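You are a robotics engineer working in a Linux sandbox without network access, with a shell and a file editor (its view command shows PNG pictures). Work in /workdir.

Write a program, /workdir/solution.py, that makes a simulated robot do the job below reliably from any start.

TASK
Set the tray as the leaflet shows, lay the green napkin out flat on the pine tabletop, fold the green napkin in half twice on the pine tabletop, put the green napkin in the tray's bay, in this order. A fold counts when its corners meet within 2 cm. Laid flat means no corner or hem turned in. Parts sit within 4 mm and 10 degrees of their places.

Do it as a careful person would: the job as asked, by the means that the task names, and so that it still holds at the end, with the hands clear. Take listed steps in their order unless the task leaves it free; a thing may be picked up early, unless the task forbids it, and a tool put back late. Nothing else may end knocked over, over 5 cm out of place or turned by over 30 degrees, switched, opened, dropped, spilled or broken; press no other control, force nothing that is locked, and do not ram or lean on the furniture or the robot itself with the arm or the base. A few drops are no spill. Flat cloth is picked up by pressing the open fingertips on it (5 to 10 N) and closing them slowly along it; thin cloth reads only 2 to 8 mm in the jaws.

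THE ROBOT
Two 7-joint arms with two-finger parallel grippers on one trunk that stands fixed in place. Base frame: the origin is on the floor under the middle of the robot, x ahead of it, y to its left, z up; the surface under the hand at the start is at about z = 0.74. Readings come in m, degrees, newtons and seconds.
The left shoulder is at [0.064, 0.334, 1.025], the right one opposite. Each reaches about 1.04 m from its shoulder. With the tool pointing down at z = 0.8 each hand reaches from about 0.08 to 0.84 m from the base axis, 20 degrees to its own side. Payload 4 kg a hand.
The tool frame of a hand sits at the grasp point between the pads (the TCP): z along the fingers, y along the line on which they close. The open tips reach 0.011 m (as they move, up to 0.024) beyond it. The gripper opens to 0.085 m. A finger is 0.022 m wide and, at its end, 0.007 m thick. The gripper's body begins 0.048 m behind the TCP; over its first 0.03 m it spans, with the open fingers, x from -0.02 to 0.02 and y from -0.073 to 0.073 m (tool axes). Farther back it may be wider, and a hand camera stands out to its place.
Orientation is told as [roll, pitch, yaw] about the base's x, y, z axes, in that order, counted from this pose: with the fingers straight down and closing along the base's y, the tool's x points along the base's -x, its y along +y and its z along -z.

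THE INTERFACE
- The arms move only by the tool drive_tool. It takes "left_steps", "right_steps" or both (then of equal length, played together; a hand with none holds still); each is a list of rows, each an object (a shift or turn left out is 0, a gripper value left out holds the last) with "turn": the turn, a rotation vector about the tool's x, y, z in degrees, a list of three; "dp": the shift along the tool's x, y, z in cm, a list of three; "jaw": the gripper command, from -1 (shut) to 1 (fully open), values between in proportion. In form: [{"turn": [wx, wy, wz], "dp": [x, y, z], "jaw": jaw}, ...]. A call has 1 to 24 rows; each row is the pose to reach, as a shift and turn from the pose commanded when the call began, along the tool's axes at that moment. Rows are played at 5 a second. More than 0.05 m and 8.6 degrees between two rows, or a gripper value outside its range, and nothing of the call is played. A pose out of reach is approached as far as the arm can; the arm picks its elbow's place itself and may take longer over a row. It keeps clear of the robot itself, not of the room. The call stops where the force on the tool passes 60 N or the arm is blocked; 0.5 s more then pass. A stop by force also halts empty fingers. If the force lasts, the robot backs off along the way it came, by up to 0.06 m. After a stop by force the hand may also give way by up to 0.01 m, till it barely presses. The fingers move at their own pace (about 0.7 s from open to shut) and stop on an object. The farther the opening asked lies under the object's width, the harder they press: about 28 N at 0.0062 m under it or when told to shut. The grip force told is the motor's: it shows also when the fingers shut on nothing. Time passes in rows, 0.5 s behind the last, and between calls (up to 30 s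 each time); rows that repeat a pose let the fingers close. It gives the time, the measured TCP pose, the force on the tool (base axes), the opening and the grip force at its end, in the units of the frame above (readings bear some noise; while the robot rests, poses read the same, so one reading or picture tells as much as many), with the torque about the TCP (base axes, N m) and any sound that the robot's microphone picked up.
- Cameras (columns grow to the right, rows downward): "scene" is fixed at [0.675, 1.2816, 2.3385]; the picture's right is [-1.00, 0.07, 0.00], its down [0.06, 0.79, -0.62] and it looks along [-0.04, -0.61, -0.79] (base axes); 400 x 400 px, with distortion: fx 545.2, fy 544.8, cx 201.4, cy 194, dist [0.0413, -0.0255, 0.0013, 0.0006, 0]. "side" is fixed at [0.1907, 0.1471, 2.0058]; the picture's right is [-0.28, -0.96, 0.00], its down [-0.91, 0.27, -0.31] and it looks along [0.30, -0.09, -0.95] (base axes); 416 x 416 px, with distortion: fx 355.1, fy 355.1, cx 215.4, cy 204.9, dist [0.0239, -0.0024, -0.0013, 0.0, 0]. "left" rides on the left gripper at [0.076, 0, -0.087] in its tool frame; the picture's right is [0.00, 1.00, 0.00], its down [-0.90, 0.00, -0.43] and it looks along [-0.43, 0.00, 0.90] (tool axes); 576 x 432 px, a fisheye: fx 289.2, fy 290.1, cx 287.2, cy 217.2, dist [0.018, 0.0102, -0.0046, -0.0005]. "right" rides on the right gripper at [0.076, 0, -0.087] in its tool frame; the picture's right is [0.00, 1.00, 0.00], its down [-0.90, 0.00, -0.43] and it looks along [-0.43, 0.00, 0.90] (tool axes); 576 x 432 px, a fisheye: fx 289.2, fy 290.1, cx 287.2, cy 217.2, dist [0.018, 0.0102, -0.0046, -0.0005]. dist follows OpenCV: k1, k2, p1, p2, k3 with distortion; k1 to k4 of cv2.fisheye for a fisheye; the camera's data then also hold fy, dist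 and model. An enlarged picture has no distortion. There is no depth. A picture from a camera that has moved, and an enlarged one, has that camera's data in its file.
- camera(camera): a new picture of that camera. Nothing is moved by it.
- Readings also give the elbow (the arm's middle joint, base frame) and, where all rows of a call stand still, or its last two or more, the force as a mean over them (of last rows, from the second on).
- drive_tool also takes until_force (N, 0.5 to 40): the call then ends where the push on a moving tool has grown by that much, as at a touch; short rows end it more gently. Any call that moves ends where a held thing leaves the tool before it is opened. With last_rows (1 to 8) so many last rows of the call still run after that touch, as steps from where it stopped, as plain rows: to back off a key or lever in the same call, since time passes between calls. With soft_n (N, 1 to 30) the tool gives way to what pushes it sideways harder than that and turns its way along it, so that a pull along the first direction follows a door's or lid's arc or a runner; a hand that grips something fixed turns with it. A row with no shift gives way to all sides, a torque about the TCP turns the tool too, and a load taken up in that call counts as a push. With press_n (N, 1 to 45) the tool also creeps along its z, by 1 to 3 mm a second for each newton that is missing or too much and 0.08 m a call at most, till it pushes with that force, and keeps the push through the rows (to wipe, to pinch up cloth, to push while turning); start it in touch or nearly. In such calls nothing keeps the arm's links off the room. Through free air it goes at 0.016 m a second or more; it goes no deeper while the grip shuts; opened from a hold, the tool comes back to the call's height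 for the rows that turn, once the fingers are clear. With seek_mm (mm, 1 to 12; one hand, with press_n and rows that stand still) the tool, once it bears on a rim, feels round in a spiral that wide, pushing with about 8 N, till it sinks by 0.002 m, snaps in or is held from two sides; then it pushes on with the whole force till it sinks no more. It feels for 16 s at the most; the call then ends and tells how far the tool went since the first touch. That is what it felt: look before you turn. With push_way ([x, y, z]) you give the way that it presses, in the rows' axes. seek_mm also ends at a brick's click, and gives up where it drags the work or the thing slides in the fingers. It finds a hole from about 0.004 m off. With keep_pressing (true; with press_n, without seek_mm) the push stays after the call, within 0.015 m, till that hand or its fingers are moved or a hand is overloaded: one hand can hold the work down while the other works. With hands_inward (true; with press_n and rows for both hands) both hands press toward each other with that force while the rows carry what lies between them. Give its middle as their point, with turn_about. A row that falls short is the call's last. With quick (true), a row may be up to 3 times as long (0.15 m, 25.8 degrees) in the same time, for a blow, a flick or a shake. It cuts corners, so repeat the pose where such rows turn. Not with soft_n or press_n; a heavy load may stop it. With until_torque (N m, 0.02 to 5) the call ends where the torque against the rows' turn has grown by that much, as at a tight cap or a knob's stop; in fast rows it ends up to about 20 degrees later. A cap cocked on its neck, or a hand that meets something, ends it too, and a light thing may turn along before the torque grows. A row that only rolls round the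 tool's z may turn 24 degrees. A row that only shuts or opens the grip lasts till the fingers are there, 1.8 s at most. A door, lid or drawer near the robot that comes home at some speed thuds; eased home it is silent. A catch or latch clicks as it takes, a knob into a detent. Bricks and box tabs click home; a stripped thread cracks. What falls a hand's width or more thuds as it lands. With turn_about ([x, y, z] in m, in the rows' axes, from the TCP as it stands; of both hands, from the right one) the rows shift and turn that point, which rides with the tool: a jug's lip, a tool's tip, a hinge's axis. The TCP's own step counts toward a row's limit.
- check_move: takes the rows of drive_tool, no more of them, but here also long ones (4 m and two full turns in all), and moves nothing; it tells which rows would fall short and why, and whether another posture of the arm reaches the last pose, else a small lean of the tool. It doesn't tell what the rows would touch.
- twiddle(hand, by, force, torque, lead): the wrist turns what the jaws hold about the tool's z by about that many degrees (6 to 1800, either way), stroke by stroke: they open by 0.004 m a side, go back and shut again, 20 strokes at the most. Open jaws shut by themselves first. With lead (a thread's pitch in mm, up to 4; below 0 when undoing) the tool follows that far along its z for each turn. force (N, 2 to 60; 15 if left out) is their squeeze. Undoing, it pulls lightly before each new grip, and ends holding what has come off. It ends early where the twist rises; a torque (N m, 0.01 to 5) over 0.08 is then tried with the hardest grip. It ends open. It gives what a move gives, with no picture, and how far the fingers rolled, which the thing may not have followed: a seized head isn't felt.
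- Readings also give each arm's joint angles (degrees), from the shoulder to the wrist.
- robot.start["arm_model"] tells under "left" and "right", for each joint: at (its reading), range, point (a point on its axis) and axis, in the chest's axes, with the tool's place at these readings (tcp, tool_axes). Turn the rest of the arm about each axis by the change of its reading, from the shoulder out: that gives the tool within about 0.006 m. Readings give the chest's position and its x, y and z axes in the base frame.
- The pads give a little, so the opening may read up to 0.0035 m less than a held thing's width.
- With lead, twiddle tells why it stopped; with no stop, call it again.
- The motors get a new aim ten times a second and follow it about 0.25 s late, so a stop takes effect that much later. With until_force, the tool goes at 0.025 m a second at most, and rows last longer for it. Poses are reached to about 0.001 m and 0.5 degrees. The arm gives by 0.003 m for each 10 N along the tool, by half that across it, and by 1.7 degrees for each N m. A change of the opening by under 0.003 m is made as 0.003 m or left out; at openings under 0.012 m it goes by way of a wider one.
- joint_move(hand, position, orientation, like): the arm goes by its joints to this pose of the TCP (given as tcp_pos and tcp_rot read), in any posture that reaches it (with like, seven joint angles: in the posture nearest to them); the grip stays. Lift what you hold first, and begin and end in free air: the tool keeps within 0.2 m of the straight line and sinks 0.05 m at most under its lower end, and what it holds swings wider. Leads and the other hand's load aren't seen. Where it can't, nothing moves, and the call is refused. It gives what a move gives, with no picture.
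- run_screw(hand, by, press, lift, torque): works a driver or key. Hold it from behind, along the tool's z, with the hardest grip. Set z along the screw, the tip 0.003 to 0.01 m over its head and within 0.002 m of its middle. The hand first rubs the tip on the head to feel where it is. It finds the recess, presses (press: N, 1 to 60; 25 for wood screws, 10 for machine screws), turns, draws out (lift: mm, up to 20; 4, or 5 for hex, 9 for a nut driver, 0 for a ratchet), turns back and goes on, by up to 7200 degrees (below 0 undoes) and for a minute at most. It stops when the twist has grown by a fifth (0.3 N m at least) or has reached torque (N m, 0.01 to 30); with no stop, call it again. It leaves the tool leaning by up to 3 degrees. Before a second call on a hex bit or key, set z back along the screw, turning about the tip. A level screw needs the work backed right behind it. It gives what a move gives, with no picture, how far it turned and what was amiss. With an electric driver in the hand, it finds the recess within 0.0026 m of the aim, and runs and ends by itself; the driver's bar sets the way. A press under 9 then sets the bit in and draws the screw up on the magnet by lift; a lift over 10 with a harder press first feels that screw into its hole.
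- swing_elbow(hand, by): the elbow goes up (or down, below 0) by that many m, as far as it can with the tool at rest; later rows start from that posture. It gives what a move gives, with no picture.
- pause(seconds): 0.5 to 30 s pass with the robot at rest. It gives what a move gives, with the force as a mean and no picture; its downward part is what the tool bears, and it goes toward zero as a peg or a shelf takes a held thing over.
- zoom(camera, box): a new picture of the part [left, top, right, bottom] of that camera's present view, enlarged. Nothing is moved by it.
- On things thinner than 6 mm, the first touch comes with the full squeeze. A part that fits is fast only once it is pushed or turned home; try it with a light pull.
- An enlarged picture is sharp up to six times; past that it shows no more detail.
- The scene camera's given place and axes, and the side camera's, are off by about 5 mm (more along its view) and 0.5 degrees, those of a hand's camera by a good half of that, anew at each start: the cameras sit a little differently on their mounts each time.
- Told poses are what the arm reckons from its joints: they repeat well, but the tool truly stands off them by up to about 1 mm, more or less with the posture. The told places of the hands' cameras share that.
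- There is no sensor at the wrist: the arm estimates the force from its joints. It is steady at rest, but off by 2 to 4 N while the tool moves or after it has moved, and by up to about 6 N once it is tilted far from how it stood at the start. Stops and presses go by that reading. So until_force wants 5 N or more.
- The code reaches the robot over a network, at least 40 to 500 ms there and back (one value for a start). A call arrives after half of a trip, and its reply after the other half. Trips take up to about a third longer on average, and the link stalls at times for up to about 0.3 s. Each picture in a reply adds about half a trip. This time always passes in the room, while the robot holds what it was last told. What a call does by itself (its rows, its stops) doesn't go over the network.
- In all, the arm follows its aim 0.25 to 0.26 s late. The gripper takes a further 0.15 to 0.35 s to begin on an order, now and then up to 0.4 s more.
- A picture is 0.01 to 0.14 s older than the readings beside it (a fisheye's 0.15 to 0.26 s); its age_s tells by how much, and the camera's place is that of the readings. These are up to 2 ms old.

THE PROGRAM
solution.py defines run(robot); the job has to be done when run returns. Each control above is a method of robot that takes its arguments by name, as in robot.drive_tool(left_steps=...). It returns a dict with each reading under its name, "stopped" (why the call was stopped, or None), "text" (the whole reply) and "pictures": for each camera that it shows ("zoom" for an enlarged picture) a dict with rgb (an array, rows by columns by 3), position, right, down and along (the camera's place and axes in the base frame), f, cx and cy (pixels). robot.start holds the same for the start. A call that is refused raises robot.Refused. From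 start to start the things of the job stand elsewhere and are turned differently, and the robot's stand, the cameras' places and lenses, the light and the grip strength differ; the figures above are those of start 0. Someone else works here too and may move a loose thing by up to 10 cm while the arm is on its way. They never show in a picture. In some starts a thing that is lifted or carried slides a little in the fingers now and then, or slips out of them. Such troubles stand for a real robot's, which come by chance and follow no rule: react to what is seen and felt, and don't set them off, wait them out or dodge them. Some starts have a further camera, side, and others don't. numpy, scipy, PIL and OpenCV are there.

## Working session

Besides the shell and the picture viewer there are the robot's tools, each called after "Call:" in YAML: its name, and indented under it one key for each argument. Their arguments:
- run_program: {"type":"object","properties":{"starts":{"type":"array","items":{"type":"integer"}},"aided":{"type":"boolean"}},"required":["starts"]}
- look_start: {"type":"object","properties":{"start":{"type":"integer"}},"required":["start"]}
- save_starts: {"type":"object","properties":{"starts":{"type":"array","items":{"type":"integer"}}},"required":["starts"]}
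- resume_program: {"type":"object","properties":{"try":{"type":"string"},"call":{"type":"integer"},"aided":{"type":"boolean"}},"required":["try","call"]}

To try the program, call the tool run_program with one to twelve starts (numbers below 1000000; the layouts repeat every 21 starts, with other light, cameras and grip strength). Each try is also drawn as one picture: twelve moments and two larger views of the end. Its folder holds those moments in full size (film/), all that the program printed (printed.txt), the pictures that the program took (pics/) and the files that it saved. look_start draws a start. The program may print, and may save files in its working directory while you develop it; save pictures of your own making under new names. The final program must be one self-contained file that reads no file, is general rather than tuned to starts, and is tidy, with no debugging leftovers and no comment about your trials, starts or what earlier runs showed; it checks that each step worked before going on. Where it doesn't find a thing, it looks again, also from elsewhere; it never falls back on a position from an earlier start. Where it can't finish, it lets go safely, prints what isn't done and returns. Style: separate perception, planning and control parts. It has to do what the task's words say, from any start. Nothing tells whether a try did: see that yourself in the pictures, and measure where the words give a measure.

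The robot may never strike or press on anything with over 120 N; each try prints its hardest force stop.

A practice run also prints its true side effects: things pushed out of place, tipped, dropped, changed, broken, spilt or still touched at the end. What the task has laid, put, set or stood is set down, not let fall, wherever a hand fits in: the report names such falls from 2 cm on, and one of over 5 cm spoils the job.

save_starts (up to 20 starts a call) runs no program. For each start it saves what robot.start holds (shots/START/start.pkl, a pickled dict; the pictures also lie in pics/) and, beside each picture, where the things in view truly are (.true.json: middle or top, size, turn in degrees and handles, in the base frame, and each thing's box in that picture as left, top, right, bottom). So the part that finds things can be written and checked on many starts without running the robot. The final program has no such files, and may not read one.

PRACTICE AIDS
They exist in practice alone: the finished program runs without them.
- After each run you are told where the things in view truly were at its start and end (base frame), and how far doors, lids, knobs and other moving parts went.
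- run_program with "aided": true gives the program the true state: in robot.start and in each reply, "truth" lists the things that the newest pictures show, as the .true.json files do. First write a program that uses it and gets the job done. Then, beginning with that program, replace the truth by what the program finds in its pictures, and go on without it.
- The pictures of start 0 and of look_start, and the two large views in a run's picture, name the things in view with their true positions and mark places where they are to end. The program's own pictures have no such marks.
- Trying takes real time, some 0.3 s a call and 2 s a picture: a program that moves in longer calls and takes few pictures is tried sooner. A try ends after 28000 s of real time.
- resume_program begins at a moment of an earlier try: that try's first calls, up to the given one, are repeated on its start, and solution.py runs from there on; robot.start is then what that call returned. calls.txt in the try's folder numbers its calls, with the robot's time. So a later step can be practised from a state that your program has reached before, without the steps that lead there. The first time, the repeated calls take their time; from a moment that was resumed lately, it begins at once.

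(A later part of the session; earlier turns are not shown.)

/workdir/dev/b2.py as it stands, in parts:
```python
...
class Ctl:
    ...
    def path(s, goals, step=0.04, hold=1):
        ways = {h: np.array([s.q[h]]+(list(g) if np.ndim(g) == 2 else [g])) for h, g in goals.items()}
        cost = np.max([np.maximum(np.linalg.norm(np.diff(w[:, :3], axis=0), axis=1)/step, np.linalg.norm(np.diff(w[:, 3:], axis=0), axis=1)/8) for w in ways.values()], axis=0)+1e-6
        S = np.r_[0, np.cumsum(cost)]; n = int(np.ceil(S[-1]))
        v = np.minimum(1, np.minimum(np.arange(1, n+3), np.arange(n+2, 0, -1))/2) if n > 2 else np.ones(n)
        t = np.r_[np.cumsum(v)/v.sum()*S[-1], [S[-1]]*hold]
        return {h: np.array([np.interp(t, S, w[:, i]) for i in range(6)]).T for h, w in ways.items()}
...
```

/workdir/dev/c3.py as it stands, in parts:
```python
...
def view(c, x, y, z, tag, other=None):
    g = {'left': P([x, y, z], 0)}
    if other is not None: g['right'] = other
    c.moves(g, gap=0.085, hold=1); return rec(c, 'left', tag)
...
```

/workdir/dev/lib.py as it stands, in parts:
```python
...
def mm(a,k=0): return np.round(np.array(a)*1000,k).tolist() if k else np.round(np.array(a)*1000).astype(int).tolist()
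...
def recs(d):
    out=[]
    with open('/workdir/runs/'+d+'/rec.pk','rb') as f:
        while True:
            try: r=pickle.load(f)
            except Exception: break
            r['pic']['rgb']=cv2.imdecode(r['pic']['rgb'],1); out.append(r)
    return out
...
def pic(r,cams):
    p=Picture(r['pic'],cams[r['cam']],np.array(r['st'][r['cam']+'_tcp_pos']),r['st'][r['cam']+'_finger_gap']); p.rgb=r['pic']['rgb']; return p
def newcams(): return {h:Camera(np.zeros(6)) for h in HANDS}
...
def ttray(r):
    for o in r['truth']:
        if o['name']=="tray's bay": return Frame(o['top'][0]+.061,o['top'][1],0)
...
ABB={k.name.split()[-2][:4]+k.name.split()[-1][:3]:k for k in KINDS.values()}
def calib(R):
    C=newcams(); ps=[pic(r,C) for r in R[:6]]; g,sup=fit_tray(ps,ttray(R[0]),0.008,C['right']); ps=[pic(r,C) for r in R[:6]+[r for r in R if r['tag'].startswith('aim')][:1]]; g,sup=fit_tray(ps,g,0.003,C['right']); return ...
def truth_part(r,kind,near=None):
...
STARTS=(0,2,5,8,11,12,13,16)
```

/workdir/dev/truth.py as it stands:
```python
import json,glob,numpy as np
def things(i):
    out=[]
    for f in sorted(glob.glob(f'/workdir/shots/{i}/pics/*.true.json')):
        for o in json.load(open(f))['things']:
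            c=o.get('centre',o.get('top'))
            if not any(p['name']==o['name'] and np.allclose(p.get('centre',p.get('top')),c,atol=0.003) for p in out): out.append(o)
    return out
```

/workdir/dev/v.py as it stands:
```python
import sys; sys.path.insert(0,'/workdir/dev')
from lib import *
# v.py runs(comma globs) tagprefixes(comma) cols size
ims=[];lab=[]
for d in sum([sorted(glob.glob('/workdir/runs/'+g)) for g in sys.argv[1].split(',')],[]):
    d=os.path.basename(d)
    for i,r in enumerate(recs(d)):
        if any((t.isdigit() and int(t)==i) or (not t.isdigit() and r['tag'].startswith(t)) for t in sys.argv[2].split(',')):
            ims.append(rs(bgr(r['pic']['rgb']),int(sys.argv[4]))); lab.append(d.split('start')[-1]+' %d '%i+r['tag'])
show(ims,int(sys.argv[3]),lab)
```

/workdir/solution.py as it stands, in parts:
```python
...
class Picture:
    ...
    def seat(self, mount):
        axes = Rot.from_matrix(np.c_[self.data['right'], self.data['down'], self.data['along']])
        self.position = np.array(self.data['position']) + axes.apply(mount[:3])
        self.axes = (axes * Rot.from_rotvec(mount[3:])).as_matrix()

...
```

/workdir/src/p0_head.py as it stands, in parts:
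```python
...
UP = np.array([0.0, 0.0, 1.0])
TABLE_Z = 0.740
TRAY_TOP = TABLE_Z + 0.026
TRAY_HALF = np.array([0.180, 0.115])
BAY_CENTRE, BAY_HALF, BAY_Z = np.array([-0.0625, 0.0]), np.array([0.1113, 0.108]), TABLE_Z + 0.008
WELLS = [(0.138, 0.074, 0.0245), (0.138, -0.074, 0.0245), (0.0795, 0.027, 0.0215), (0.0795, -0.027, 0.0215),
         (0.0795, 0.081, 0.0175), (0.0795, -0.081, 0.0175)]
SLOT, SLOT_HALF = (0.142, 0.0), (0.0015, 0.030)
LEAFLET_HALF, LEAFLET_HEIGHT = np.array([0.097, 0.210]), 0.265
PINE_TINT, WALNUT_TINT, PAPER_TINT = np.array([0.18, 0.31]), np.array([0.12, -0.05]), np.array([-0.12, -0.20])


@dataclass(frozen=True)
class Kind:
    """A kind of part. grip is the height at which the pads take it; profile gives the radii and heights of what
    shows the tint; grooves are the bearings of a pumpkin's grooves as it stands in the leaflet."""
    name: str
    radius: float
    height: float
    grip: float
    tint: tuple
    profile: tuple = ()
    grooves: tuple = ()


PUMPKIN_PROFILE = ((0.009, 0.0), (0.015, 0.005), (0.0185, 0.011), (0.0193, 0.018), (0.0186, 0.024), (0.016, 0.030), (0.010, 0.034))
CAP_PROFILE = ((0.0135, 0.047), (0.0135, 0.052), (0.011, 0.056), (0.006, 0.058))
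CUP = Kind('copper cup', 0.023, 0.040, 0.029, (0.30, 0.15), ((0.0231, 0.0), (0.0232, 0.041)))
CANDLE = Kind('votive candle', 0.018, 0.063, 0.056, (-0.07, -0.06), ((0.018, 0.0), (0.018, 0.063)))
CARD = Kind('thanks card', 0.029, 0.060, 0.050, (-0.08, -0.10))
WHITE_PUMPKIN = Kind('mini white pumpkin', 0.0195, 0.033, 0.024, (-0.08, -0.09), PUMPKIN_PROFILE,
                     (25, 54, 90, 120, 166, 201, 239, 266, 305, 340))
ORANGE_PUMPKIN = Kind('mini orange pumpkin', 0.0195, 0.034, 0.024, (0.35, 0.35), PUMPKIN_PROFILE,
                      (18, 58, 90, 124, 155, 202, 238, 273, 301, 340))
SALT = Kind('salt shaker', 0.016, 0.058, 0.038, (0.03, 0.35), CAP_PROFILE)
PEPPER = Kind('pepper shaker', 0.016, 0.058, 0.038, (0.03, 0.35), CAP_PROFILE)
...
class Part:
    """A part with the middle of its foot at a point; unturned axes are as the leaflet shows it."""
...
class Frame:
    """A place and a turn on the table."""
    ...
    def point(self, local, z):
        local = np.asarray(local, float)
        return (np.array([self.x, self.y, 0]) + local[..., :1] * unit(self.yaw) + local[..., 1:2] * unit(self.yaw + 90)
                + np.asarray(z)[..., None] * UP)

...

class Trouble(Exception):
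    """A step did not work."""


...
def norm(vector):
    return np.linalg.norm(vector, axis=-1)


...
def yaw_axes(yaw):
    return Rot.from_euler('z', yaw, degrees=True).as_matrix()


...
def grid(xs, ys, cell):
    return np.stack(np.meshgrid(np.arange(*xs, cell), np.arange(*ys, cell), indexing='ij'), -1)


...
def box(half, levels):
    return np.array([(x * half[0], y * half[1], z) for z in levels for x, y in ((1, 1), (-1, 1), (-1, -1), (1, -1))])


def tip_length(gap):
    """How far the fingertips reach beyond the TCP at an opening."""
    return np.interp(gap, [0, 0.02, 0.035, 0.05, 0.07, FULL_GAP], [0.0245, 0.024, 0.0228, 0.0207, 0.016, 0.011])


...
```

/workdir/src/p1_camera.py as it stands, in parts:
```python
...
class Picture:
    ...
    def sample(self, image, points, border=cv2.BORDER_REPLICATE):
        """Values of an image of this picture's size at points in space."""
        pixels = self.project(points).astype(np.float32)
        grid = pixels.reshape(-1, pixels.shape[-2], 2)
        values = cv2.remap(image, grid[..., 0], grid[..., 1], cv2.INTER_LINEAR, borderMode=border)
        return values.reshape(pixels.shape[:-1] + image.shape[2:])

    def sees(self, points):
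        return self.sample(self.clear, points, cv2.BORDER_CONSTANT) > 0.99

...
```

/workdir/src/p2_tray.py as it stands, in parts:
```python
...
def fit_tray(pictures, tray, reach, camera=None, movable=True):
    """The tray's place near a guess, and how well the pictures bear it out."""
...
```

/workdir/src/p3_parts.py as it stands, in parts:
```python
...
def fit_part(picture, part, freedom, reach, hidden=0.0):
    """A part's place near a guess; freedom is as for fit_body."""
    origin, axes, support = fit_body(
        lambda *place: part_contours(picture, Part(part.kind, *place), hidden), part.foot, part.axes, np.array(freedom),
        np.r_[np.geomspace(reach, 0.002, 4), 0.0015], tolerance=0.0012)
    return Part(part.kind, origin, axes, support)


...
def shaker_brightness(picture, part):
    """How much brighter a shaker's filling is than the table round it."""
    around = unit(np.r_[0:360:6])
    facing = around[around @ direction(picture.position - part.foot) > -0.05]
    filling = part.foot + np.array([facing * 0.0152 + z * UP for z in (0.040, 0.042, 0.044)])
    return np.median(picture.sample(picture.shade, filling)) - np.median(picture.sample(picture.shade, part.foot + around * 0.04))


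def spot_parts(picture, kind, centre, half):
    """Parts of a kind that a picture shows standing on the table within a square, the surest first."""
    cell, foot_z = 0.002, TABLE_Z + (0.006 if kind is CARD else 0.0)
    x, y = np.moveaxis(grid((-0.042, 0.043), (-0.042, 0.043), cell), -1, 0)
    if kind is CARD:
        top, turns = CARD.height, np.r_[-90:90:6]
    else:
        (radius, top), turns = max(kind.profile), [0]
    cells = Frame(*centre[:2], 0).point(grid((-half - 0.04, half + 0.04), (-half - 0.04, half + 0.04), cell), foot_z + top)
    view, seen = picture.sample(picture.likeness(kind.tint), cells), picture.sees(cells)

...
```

View /workdir/start0/pics/000_scene.png

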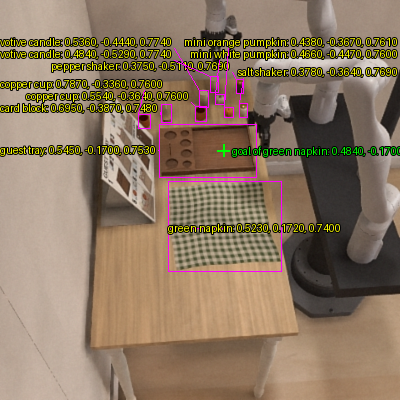

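```bash
cd /workdir && for s in 0 2 5 8 11 12 13 16; do grep -E "thancar|LOST|MOVED|no plan" runs/027_start$s/log.txt | cut -c1-260; done; head -c 900 runs/027_start0/calls.txt; cat runs/027_start0/log.txt | cut -c1-200; cat dev/mont.py; ls dev/build.sh
```

```text
MOVED 1 coppcup [74, -58, 0] 0
MOVED 2 coppcup [3, -3, 0] 0
thancar (5.0, -10, -5.0) 0.2 e [-0.0, -0.3, -0.4] gap 0.058 ([0, -1, 4], 1) ([0, 0, 4], 1) z [0.1, -0.1, 0.2] 1.3  -> ([0, 0, 0], 0.0, 0)
thancar (-11.0, -28, 11.0) 1.6 e [-0.3, 0.1, -0.2] gap 0.0581 ([0, 0, 2], 1) ([0, 0, 3], 1) z [-0.0, -0.2, 10.4] 1.2 ('seek', [2.6, -3.8, 7.8], '', ' z of: [170.0, -240.0]\nthe right tool went since the first touch: [0.0023, -0.0037, -0.0021]\nchest position: 
thancar (34.0, -28, -34.0) 2.1 e [0.3, 0.1, -0.3] gap 0.058 ([-2, 1, 3], 1) ([-2, -1, 4], 1) z [0.4, -0.5, -0.3] 0.6  -> ([0, 0, 0], 0.0, 0)
LOST coppcup ([42, 118, -105], 180) ([42, 118, -105], 180) 0.0349
thancar (-22.0, -10, 22.0) 0.4 e [-0.0, -0.3, -0.2] gap 0.058 ([-1, -1, 3], 1) ([0, 0, -3], 0) z [0.1, -0.1, 6.7] 3.0 ('seek', [0.9, -7.3, 6.4], '', '.0, -210.0]\nthe right tool went since the first touch: [0.0004, -0.0072, -0.0001]\nchest position: [-0.0002, 
LOST whitpum ([0, -1, 0], 0) ([19, 74, -106], 0) 0.0132
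MOVED 0 votican [-39, -48, 0] 0
no plan thancar
thancar (-1.0, -10, 1.0) 0.2 e [-0.0, -0.2, 0.3] gap 0.0579 ([-1, 0, 3], 1) ([-1, 0, 3], 1) z [0.2, 0.3, 9.2] 0.9 ('seek', [1.4, -7.1, 0.2], '', '.0, -230.0]\nthe right tool went since the first touch: [0.001, -0.0072, -0.0003]\nchest position: [-0.0003, 0.000
no plan thancar
  stop 98 aim thancar stopped in row 2 (right hand): it sank and bears again, or is held from two sides; the commanded pose is now t
thancar (0.0, -10, 0.0) 0.2 e [0.5, 0.4, -0.1] gap 0.058 ([-1, 0, 3], 1) ([-1, -1, 3], 1) z [-0.2, 0.2, 10.6] 0.1 ('seek', [0.5, -0.5, 0.3], 'stopped in row 2 (right hand): it sank and bears again, or is held from two sides; the commanded pose is now the measu
1 7.2 s joint_move
2 14.9 s joint_move
3 15.0 s camera
4 17.6 s drive_tool
5 17.7 s camera
6 20.3 s drive_tool
7 20.3 s camera
8 23.6 s drive_tool
9 23.6 s zoom
10 26.6 s drive_tool
11 26.7 s zoom
12 30.5 s drive_tool
13 30.6 s zoom
14 34.2 s drive_tool
15 38.1 s drive_tool
16 38.1 s zoom
17 42.6 s drive_tool
18 42.6 s zoom
19 47.0 s drive_tool
20 49.2 s drive_tool
21 49.3 s zoom
22 52.5 s drive_tool
23 52.6 s zoom
24 57.2 s drive_tool
25 57.3 s zoom
26 59.8 s drive_tool
27 59.8 s zoom
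28 61.2 s drive_tool
29 63.0 s drive_tool
30 65.0 s drive_tool
31 66.6 s drive_tool
32 68.1 s drive_tool
33 68.2 s zoom
34 71.4 s drive_tool
35 71.4 s zoom
36 73.7 s drive_tool
37 75.0 s drive_tool
38 76.9 s drive_tool
39 77.0 s zoom
40 79.8 s drive_tool
41 79.8 s zoom
42 82.2 s drive_tool
43 82.2 s zoom
44 83.8 s drive_tool
45 85.6 s drive_tool
46 87.1 s drive_tool
47 88.7 s drive_tool
48 90.2 s drive_too0 leaf [300, 130] 0
MOVED 1 coppcup [74, -58, 0] 0
MOVED 2 coppcup [3, -3, 0] 0
coppcup (50, 0, 0) 0.8 e [-0.5, 0.0, -0.3] gap 0.046 ([1, 0, 1], 0) ([1, 0, 1], 0) z [0.2, 0.0, -0.1] 0.2  -> ([1, 0, 0], 19.0, 0)
coppcup (0, -10, 0) 1.0 e [-0.0, 0.6, -0.4] gap 0.0456 ([-1, -1, -1], 0) ([0, -1, -1], 0) z [-0.5, -0.3, 1.0] 2.1  -> ([-1, 0, 0], 158.0, 0)
votican (0, -10, 0) 0.6 e [0.3, 0.3, -0.2] gap 0.0356 ([-1, -1, -1], 0) ([-1, -1, 0], 1) z [0.2, -0.2, 0.0] 1.1  -> ([-1, 1, 0], 118.0, 0)
votican (0, 0, 0) 0.1 e [0.0, -0.2, -0.3] gap 0.0356 ([0, 0, -1], 0) ([-1, -1, 0], 0) z [-0.2, -0.1, -0.3] 0.9  -> ([-1, 1, 0], 132.0, 0)
thancar (5.0, -10, -5.0) 0.2 e [-0.0, -0.3, -0.4] gap 0.058 ([0, -1, 4], 1) ([0, 0, 4], 1) z [0.1, -0.1, 0.2] 1.3  -> ([0, 0, 0], 0.0, 0)
whitpum (0, 0, 3.0) 1.9 e [0.2, -0.2, 0.4] gap 0.0392 ([0, -1, -1], 0) ([-1, -1, 0], 0) z [0.1, 0.3, 0.5] 1.0  -> ([0, 1, 0], 0.0, 0)
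oranpum (-30, 0, -9.0) 2.1 e [0.3, 0.1, -0.5] gap 0.0368 ([0, -1, -1], 1) ([-1, 0, 0], 1) z [1.1, -0.3, -0.2] 0.4  -> ([1, 1, 0], -1.0, 0)
saltsha (0, 0, 0) 0.5 e [0.4, -0.2, 0.4] gap 0.0312 ([0, 0, -2], 0) ([-1, -1, -1], 0) z [0.3, -0.4, -0.2] 1.7  -> ([0, 0, 0], 64.0, 0)
peppsha (50, 0, 0) 0.5 e [0.1, -0.1, -0.4] gap 0.0316 ([0, 1, -1], 0) ([0, 0, -1], 0) z [-0.2, 0.4, -0.0] 1.5  -> ([1, 1, 0], 30.0, 0)
import sys, cv2, numpy as np, os
def mont(paths, out, cols, scale=1.0, labels=None):
    ims=[]
    for i,p in enumerate(paths):
        im=cv2.imread(p) if isinstance(p,str) else p
        if im is None: im=np.zeros((400,400,3),np.uint8)
        im=cv2.resize(im,None,fx=scale,fy=scale,interpolation=cv2.INTER_CUBIC if scale>1 else cv2.INTER_AREA)
        cv2.putText(im,str(labels[i] if labels else i),(5,20),0,0.6,(0,255,255),2)
        ims.append(im)
    h=max(i.shape[0] for i in ims); w=max(i.shape[1] for i in ims)
    rows=(len(ims)+cols-1)//cols
    o=np.zeros((rows*h,cols*w,3),np.uint8)
    for k,im in enumerate(ims):
        o[k//cols*h:k//cols*h+im.shape[0],k%cols*w:k%cols*w+im.shape[1]]=im
    cv2.imwrite(out,o)ls: cannot access 'dev/build.sh': No such file or directory
```

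```bash
cd /workdir && cat dev/t7.py dev/t6.py; python dev/v.py 027_start0 aim,pre 6 300
```

```text
import sys,time; sys.path.insert(0,'/workdir/dev')
from lib import *
data=[]
for s in STARTS:
    R=recs('027_start%d'%s); C,g=calib(R); T=ttray(R[0]); E=np.array([g.x-T.x,g.y-T.y,0])
    for r in R[8:]:
        if r['tag'] in('look coppcup','pre coppcup','aim coppcup'):
            t=truth_part(r,CUP)
            if t and t.support<3: data.append((r['tag'][:3],pic(r,C),t,E))
for prof in (((.023,0),(.0232,.040)),((.023,0),(.0232,.0408)),((.0232,0),(.0232,.0415)),((.0232,0),(.0232,.0405),(.021,.042))):
    object.__setattr__(CUP,'profile',prof); out={}
    for st,p,t,E in data:
        hd=-p.axes[:,1]*[1,1,0]; hd/=norm(hd); f=fit_part(p,t,[.01,.01,0,0,0,0],.004); f2=fit_part(p,t,[.01,.01,.02,0,0,0],.004); o,fa,se=part_contours(p,f,0)[0].trace(.0015); e=f.foot-t.foot-E
        out.setdefault(st,[]).append([e@hd*1000,np.cross(UP,hd)@e*1000,f.support,1000*np.mean(abs(o[se&(fa>.25)])),1000*(f2.foot-t.foot)[2]])
    print(prof,*[(k,np.median(v,0).round(2).tolist()) for k,v in out.items()])
import sys,time; sys.path.insert(0,'/workdir/dev')
from lib import *
from collections import defaultdict
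D=defaultdict(list); ims=[]; lab=[]
for s in STARTS:
    R=recs('027_start%d'%s); C,g=calib(R); T=ttray(R[0]); E=np.array([g.x-T.x,g.y-T.y,0])
    for r in R[8:]:
        if ' ' not in r['tag']: continue
        st,nm=r['tag'].split(); k=ABB[nm]; t=truth_part(r,k)
        if t is None or t.support>3: continue
        p=pic(r,C); held=st in('held','aim'); hid=0
        if st=='set': hid=0.036 if k is CANDLE else 0.010
        if st in('look','pre'): hid=0.063 if k is CANDLE else 0.010 if k is CARD else 0
        f=fit_part(p,t,[.01,.01,0,0,0,10*(k is CARD)],0.005,hid)
        c=part_contours(p,f,hid)[0]; o,fa,se=c.trace(0.0015); ok=se&(fa>.25)
        hd=-p.axes[:,1]*[1,1,0]; hd/=norm(hd); e=f.foot-t.foot-E
        D[nm,st].append([e@hd*1000,np.cross(UP,hd)@e*1000,f.support,np.median(o[ok])*1000 if ok.any() else 0,wrap(f.yaw-t.yaw)])
        if s==int(sys.argv[1]): ims.append(rs(draw(p,[c],.0015),250)); lab.append(r['tag'])
for k,v in D.items(): v=np.array(v); print(k,len(v),'mean',v.mean(0).round(2),'sd',v.std(0).round(2),'minsup',v[:,2].min().round(2))
show(ims,8,lab)
```

View /workdir/dev/a.png

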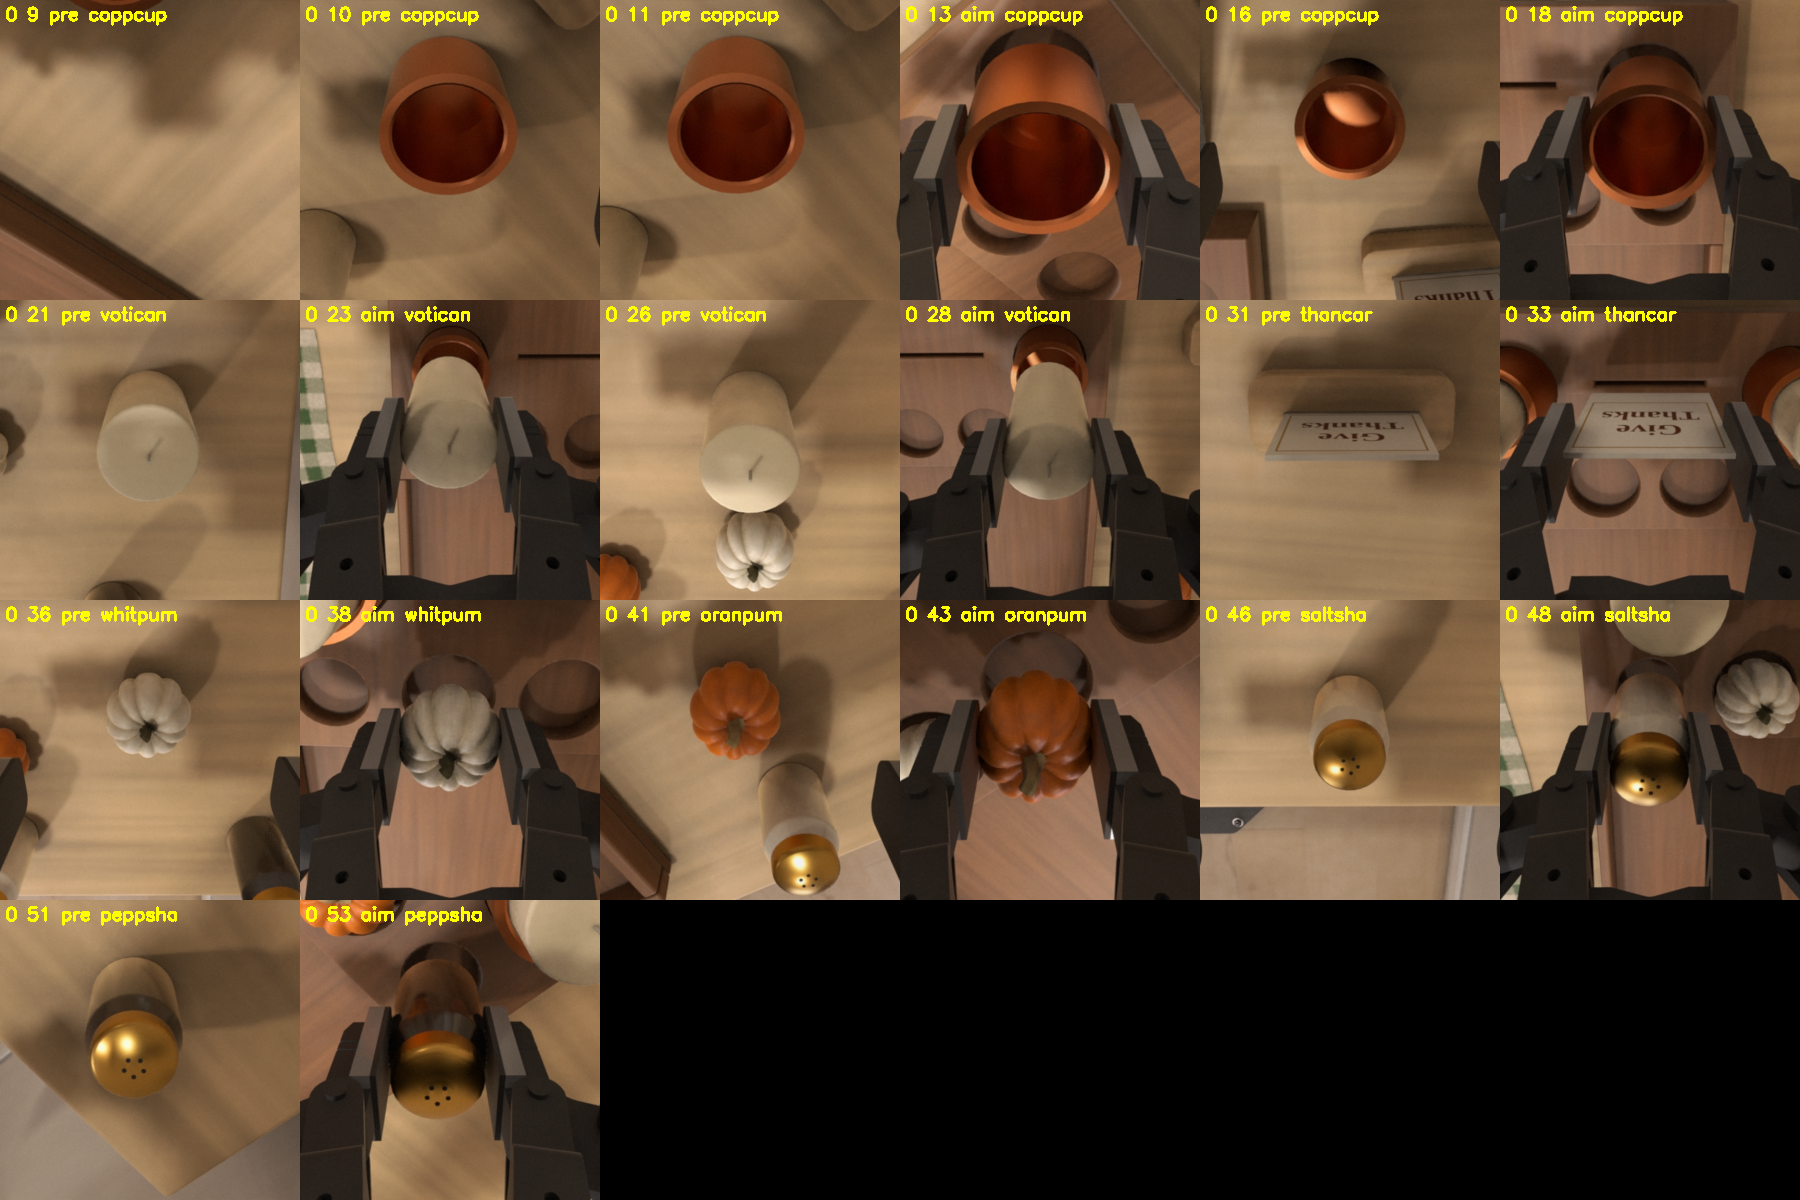

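```bash
cd /workdir && for s in 2 5 8 11 12 13 16; do echo $s; grep -vE "leaf|MOVED|stop|no plan" runs/027_start$s/log.txt | sed -E 's/e \[[^]]*\] gap//; s/\(.seek., (\[[^]]*\]).*\) ->/seek\1 ->/' | cut -c1-150 | awk '{print}' | grep -E "LOST|seek|, -([3-9]|[12][0-9])\], |\], [2-9]\)|\], [1-9][0-9]\)"; done; python - <<'E'
import sys; sys.path.insert(0,'/workdir/dev')
from lib import *
R=recs('027_start0'); print(R[0]['pic'].keys(), R[9]['pic'].keys()); print(R[0]['st'].keys())
E
grep -n "camera" runs/027_start0/printed.txt | head
```

```text
2
coppcup (30, -28, 0) 3.0  0.0445 ([-1, 0, 0], 0) ([-1, 1, 1], 0) z [-0.3, 0.3, 14.7] 2.7 seek[-3.8, -7.8, 14.6] -> ([-2, -7, 0], 134.0, 0)
thancar (-11.0, -28, 11.0) 1.6  0.0581 ([0, 0, 2], 1) ([0, 0, 3], 1) z [-0.0, -0.2, 10.4] 1.2 seek[2.6, -3.8, 7.8] -> ([1, -7, 0], -2.0, 12)
saltsha (40, -20, 0) 1.4  0.0312 ([-1, 0, -20], 1) ([-1, 1, -20], 0) z [2.0, 0.4, 29.4] 2.1 seek[-1.6, 10.0, 30.0] -> ([-2, 10, 10], 67.0, 0)
5
8
LOST coppcup ([42, 118, -105], 180) ([42, 118, -105], 180) 0.0349
votican (0, -28, 0) 1.3  0.0357 ([0, 0, -1], 0) ([0, 0, 0], 0) z [0.1, -0.2, -3.6] 2.0  -> ([0, 0, -4], -138.0, 0)
thancar (-22.0, -10, 22.0) 0.4  0.058 ([-1, -1, 3], 1) ([0, 0, -3], 0) z [0.1, -0.1, 6.7] 3.0 seek[0.9, -7.3, 6.4] -> ([2, -7, 0], -1.0, 2)
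LOST whitpum ([0, -1, 0], 0) ([19, 74, -106], 0) 0.0132
11
12
thancar (-1.0, -10, 1.0) 0.2  0.0579 ([-1, 0, 3], 1) ([-1, 0, 3], 1) z [0.2, 0.3, 9.2] 0.9 seek[1.4, -7.1, 0.2] -> ([1, -4, 0], 0.0, 0)
13
16
dict_keys(['position', 'right', 'down', 'along', 'f', 'cx', 'cy', 'fy', 'dist', 'model', 'age_s', 'rgb']) dict_keys(['position', 'right', 'down', 'along', 'f', 'cx', 'cy', 'age_s', 'rgb'])
dict_keys(['stopped', 'text', 'time', 'left_tcp_pos', 'left_tcp_rot', 'left_force', 'left_wrist_torque', 'left_finger_gap', 'left_grasp_force', 'left_joint angles', 'left_elbow', 'right_tcp_pos', 'right_tcp_rot', 'right_force', 'right_wrist_torque', 'right_finger_gap', 'right_grasp_force', 'right_joint angles', 'right_elbow', 'chest position', 'chest axes'])
```

```bash
cd /workdir && python dev/v.py '027_start0,027_start2,027_start8,027_start12' 0,1,2 3 500
```

```text
(no output)
```

View /workdir/dev/a.png

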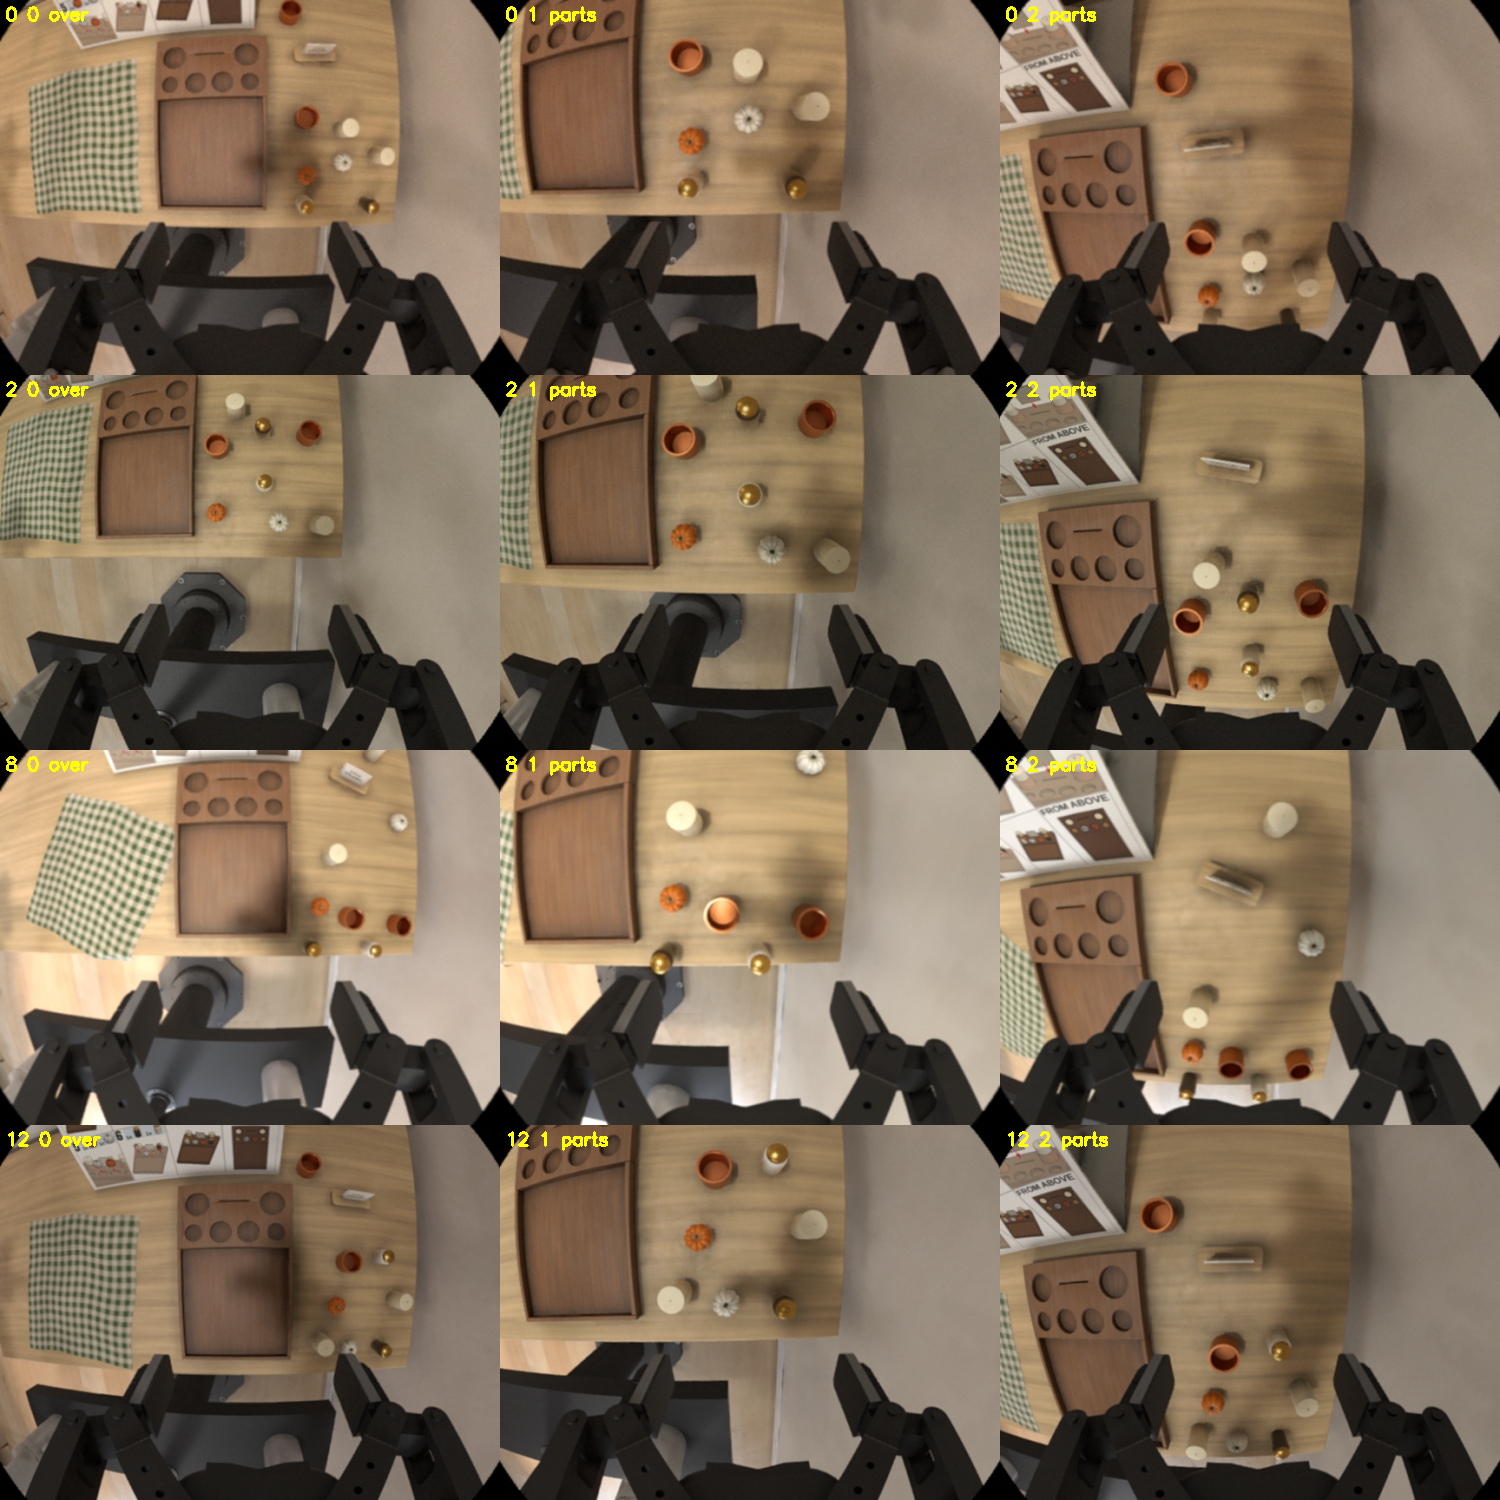

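```bash
cd /workdir && grep -h "pum " runs/027_start*/log.txt | sed -E 's/.*-> //' | tr '\n' ' '; python - <<'E'
import sys; sys.path.insert(0,'/workdir/dev')
from lib import *
from truth import things
print([ (o['name'],o.get('size')) for o in things(0)])
for s in STARTS:
    R=recs('027_start%d'%s); C,g=calib(R); out=[mm(C['right'].mount,1)]
    for sub in ((0,3,4),(0,1,2,3,4),(0,4,5)):
        C2=newcams(); ps=[pic(R[i],C2) for i in sub]; g2,sup=fit_tray(ps,ttray(R[0]),0.008,C2['right']); out.append(mm(C2['right'].mount-C['right'].mount,1)[:3]+mm([g2.x-g.x,g2.y-g.y],1)+[round(g2.yaw-g.yaw,2)])
    print(s,*out)
E
```

```text
([0, 1, 0], 0.0, 0) ([1, 1, 0], -1.0, 0) ([1, -1, 0], -1.0, 0) ([1, -1, 0], -1.0, 0) ([0, 1, 0], 0.0, 0) ([1, 0, 0], -1.0, 0) ([-1, -3, 0], 0.0, 0) ([-1, -2, 0], 2.0, 0) ([0, 0, 0], 1.0, 0) ([0, 0, 0], 0.0, 0)   stop 108 held whitpum stopped in row 4 (right hand): the held thing left the tool; the commanded pose is now the measured one LOST whitpum ([0, -1, 0], 0) ([19, 74, -106], 0) 0.0132 ([1, -2, 0], 0.0, 0) [('copper cup', [0.046, 0.046, 0.04]), ('copper cup', [0.046, 0.046, 0.04]), ('salt shaker', [0.032, 0.032, 0.058]), ('pepper shaker', [0.032, 0.032, 0.058]), ('mini white pumpkin', [0.039, 0.038, 0.04]), ('mini orange pumpkin', [0.038, 0.039, 0.043]), ('thanks card', [0.058, 0.002, 0.06]), ('votive candle', [0.036, 0.036, 0.069]), ('votive candle', [0.036, 0.036, 0.069]), ('green napkin', None), ('pine tabletop', [1.18, 0.62]), ("tray's bay", [0.212, 0.22]), ('card block', [0.09, 0.035, 0.016]), ('guest tray', [0.23, 0.36, 0.026])]
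0 [0.4, 3.3, -8.6, 5.1, 5.4, 0.6] [0.4, -0.4, -0.0, 0.1, -0.3, -0.21] [-0.5, -0.3, -0.0, 0.3, -0.1, 0.03] [-0.1, 0.1, 0.3, -0.5, 0.0, -0.25]
2 [0.3, -0.9, -6.4, 2.0, 0.6, -4.2] [0.6, -0.5, 0.0, -0.1, 0.0, -0.32] [-0.2, 0.8, -0.5, -0.5, 0.8, -0.09] [-0.1, -0.5, 0.9, -0.3, 0.1, -0.36]
5 [2.7, 4.2, -2.8, 1.0, 7.8, -3.0] [0.2, -1.3, 0.8, -0.1, 0.3, -0.53] [0.2, 0.7, 0.7, -0.7, 1.2, 0.06] [0.5, -0.9, 1.1, -0.4, -0.3, -0.49]
8 [1.5, -1.1, 0.4, 0.7, 3.8, -0.9] [-0.2, 0.1, 0.4, -0.1, 0.1, -0.15] [-0.3, 0.2, 0.2, -0.0, 0.3, 0.0] [-0.2, -0.1, 0.6, 0.0, -0.2, -0.15]
11 [-3.3, -2.2, 5.8, -2.1, 3.5, -1.0] [0.4, -0.1, -0.1, -0.1, 0.0, -0.16] [-0.1, 0.2, -0.1, -0.0, 0.2, 0.0] [0.2, -0.1, 0.1, -0.1, 0.0, -0.16]
12 [-2.5, -1.2, -6.3, 0.1, 3.4, 2.3] [-0.0, 0.2, 0.0, -0.2, 0.0, -0.07] [0.6, 0.3, 0.1, -0.3, 0.1, -0.04] [-0.3, -0.1, 0.2, -0.0, -0.1, -0.04]
13 [-1.4, -0.6, -0.3, -3.9, 4.4, 0.4] [0.3, -0.1, -0.3, 0.1, -0.1, -0.05] [0.2, 0.0, -0.2, 0.1, -0.1, 0.01] [-0.4, -0.2, 0.5, -0.3, 0.1, -0.08]
16 [0.6, -1.2, -5.3, -1.7, 1.0, -1.5] [-0.1, -0.0, -0.1, -0.0, -0.0, -0.09] [0.4, 0.3, 0.1, -0.2, 0.2, -0.02] [-0.1, -0.0, -0.2, -0.0, 0.0, -0.08]
```

```bash
cd /workdir && python - <<'E'
import re
p='src/p0_head.py'; s=open(p).read()
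s=s.replace('''TRAY_TOP = TABLE_Z + 0.026
''','''TRAY_TOP, SEAT_Z = TABLE_Z + 0.026, TABLE_Z + 0.016
''')
s=s.replace('''LEAFLET_HALF, LEAFLET_HEIGHT = np.array([0.097, 0.210]), 0.265
''','''CARD_BLOCK_HALF, CARD_BLOCK_TOP = (0.0175, 0.045), TABLE_Z + 0.016
LEAFLET_HALF, LEAFLET_HEIGHT = np.array([0.097, 0.210]), 0.265
''')
s=s.replace('''class Trouble(Exception):''','''@dataclass(frozen=True)
class Place:
    """Where in the tray a part belongs, with the heights of the floor and of the rim of its seat."""
    kind: Kind
    spot: tuple
    floor: float = SEAT_Z
    rim: float = TRAY_TOP

    def part(self, tray, yaw=0.0):
        return Part(self.kind, tray.point(self.spot[:2], self.floor), yaw_axes(tray.yaw + yaw))


LEAFLET_STEPS = (Place(CUP, WELLS[0]), Place(CUP, WELLS[1]),
                 *(Place(CANDLE, well, SEAT_Z + 0.004, SEAT_Z + CUP.height) for well in WELLS[:2]), Place(CARD, SLOT),
                 Place(WHITE_PUMPKIN, WELLS[2]), Place(ORANGE_PUMPKIN, WELLS[3]), Place(SALT, WELLS[4]), Place(PEPPER, WELLS[5]))


class Trouble(Exception):''')
s=s.replace('''def tip_length(gap):''','''def square(centre, half, height=0.0):
    return centre + box((half, half), [0, height])


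def tip_length(gap):''')
open(p,'w').write(s)

p='src/p2_tray.py'; s=open(p).read()
s+='''

def table_edge(picture, origin, outward, half):
    """How far the tabletop reaches from a point on it toward a bearing, judged over a stretch of its edge; or None."""
    cell = 0.001
    cells = Frame(*origin[:2], outward).point(grid((0, 0.55), (-half, half), cell)[:, ::4], TABLE_Z)
    colours = np.dstack([picture.sample(picture.tint, cells), picture.sample(picture.shade, cells) / 3])
    change = norm(ndimage.gaussian_filter(colours, (2, 1, 0), order=(1, 0, 0))) * 5
    pine = ndimage.uniform_filter1d(np.float32(norm(colours[..., :2]) < 0.06), 9, axis=0)
    seen = ndimage.minimum_filter1d(picture.sees(cells), 13, axis=0)
    score = (np.minimum(change, 0.15) * seen * (0.2 + np.roll(pine, 7, axis=0))).sum(1) / np.maximum(seen.sum(1), seen.shape[1] / 2)
    peaks = np.nonzero((score == ndimage.maximum_filter1d(score, 15)) & (score > max(0.03, 0.5 * score.max())))[0]
    return peaks[0] * cell if len(peaks) else None
'''
open(p,'w').write(s)

p='src/p3_parts.py'; s=open(p).read()
s=s.replace('''    """Parts of a kind that a picture shows standing on the table within a square, the surest first."""
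    cell, foot_z = 0.002, TABLE_Z + (0.006 if kind is CARD else 0.0)''','''    """Parts of a kind that a picture shows standing within a level square, the surest first."""
    cell, foot_z = 0.002, centre[2] + (0.006 if kind is CARD else 0.0)''')
s+='''

def spot_all(picture, centre, half):
    """All parts that stand within a level square. Kinds that others can be taken for come first."""
    found = []
    for kind in (CUP, ORANGE_PUMPKIN, SALT, CANDLE, WHITE_PUMPKIN, CARD):
        for part in spot_parts(picture, kind, centre, half):
            if part.support > 0.65 and all(norm(part.foot - other.foot) > 0.025 for other in found):
                found.append(replace(part, kind=PEPPER) if kind is SALT and shaker_brightness(picture, part) < -0.35 else part)
    return found


def fit_held(picture, part, drops):
    """Where a part in the fingers is, given where it was and how far it may have slid down. Heights are tried
    rather than fitted, since one picture tells a small drop poorly from a shift along its view."""
    freedom = [0.002, 0.002, 0, 0, 1.5, 3] if part.kind is CARD else [0.002, 0.002, 0, 0, 0, 0]
    best, most = None, -np.inf
    for drop in drops:
        fitted = fit_part(picture, replace(part, foot=part.foot - drop * UP), freedom, 0.004)
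        merit = fitted.support - (norm((fitted.foot - part.foot)[:2]) / 0.006) ** 2 - 0.1 * (abs(drop) > 0.001)
        if merit > most:
            best, most = fitted, merit
    return best
'''
open(p,'w').write(s)
E
cat > dev/t10.py <<'E'
import sys,time; sys.path.insert(0,'/workdir/dev')
from lib import *
from collections import defaultdict
D=defaultdict(list)
for s in STARTS:
    R=recs('027_start%d'%s); C,g=calib(R); T=ttray(R[0]); E=np.array([g.x-T.x,g.y-T.y,0]); o=g.point((0,-0.26),0)
    print(s,[(lambda a,b:(a and round(a*1000-215),b and round(b*1000-160)))(table_edge(pic(r,C),o,180,.13),table_edge(pic(r,C),o,-90,.2)) for r in R[:3]])
    for r in R[8:]:
        if not r['tag'].startswith('aim'): continue
        k=ABB[r['tag'].split()[1]]; t=truth_part(r,k)
        if t is None or t.support>3 or t.foot[2]<0.755: continue
        p=pic(r,C); t=replace(t,foot=t.foot+E)
        for dz in (0,0.005,0.011,0.02):
            f=fit_held(p,replace(t,foot=t.foot+dz*UP),np.r_[0,0.003:0.025:0.002]); e=f.foot-t.foot
            D[k.name,dz].append([norm(e[:2])*1000,abs(e[2])*1000,f.support])
for k,v in D.items(): v=np.array(v); print(k,len(v),'med',np.median(v,0).round(2),'max',v.max(0).round(1)[:2],'minsup',v[:,2].min().round(2))
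E
time python dev/t10.py
```

```text
0 [(-47, 10), (10, 9), (-187, 10)]
2 [(10, 10), (9, 10), (-94, 10)]
5 [(11, 11), (9, 11), (-169, 11)]
8 [(9, 9), (-83, 10), (-179, 9)]
11 [(9, 9), (8, 9), (-190, 10)]
12 [(10, 10), (9, 9), (-158, 10)]
13 [(9, 10), (8, 10), (-79, 10)]
16 [(9, 10), (9, 9), (-200, 10)]
('copper cup', 0) 15 med [1.51 0.   0.94] max [1.8 0. ] minsup 0.69
('copper cup', 0.005) 15 med [0.85 2.   0.94] max [1.6 5. ] minsup 0.6
('copper cup', 0.011) 15 med [0.82 2.   0.94] max [ 1.5 11. ] minsup 0.66
('copper cup', 0.02) 15 med [0.88 3.   0.94] max [ 3.2 20. ] minsup 0.84
('votive candle', 0) 16 med [1.15 0.   0.99] max [2.1 0. ] minsup 0.93
('votive candle', 0.005) 16 med [0.84 2.   0.99] max [1.5 5. ] minsup 0.93
('votive candle', 0.011) 16 med [0.84 2.   0.99] max [1.5 4. ] minsup 0.93
('votive candle', 0.02) 16 med [0.86 1.   0.99] max [1.6 3. ] minsup 0.93
('thanks card', 0) 6 med [1.73 0.   1.  ] max [2.8 0. ] minsup 0.87
('thanks card', 0.005) 6 med [1.2 5.  1. ] max [2.3 5. ] minsup 1.0
('thanks card', 0.011) 6 med [1.11 4.   1.  ] max [ 1.5 11. ] minsup 0.95
('thanks card', 0.02) 6 med [0.85 4.   1.  ] max [ 1.3 20. ] minsup 0.92
('mini white pumpkin', 0) 5 med [1.21 0.   0.88] max [1.7 0. ] minsup 0.74
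('mini white pumpkin', 0.005) 5 med [1.18 0.   0.89] max [1.2 2. ] minsup 0.83
('mini white pumpkin', 0.011) 5 med [1.18 0.   0.89] max [1.2 2. ] minsup 0.83
('mini white pumpkin', 0.02) 5 med [0.76 1.   0.88] max [1.1 3. ] minsup 0.84
('mini orange pumpkin', 0) 6 med [0.97 0.   0.88] max [1.4 0. ] minsup 0.84
('mini orange pumpkin', 0.005) 6 med [0.71 1.   0.89] max [1.4 2. ] minsup 0.86
('mini orange pumpkin', 0.011) 6 med [0.71 1.   0.89] max [1.4 2. ] minsup 0.86
('mini orange pumpkin', 0.02) 6 med [0.57 1.   0.89] max [0.8 1. ] minsup 0.84
('salt shaker', 0) 6 med [1.74 0.   0.96] max [2.4 0. ] minsup 0.93
('salt shaker', 0.005) 6 med [0.59 2.   0.96] max [0.9 5. ] minsup 0.92
('salt shaker', 0.011) 6 med [0.69 2.   0.96] max [1.2 4. ] minsup 0.92
('salt shaker', 0.02) 6 med [0.61 3.   0.96] max [0.9 5. ] minsup 0.9
('pepper shaker', 0) 6 med [1.39 0.   1.  ] max [2.5 0. ] minsup 0.83
('pepper shaker', 0.005) 6 med [0.66 2.   1.  ] max [1.1 5. ] minsup 0.98
('pepper shaker', 0.011) 6 med [0.55 2.   1.  ] max [1.1 4. ] minsup 0.98
('pepper shaker', 0.02) 6 med [0.62 2.   0.99] max [0.8 5. ] minsup 0.97
real	1m20.494s
user	1m20.347s
sys	0m0.296s
```

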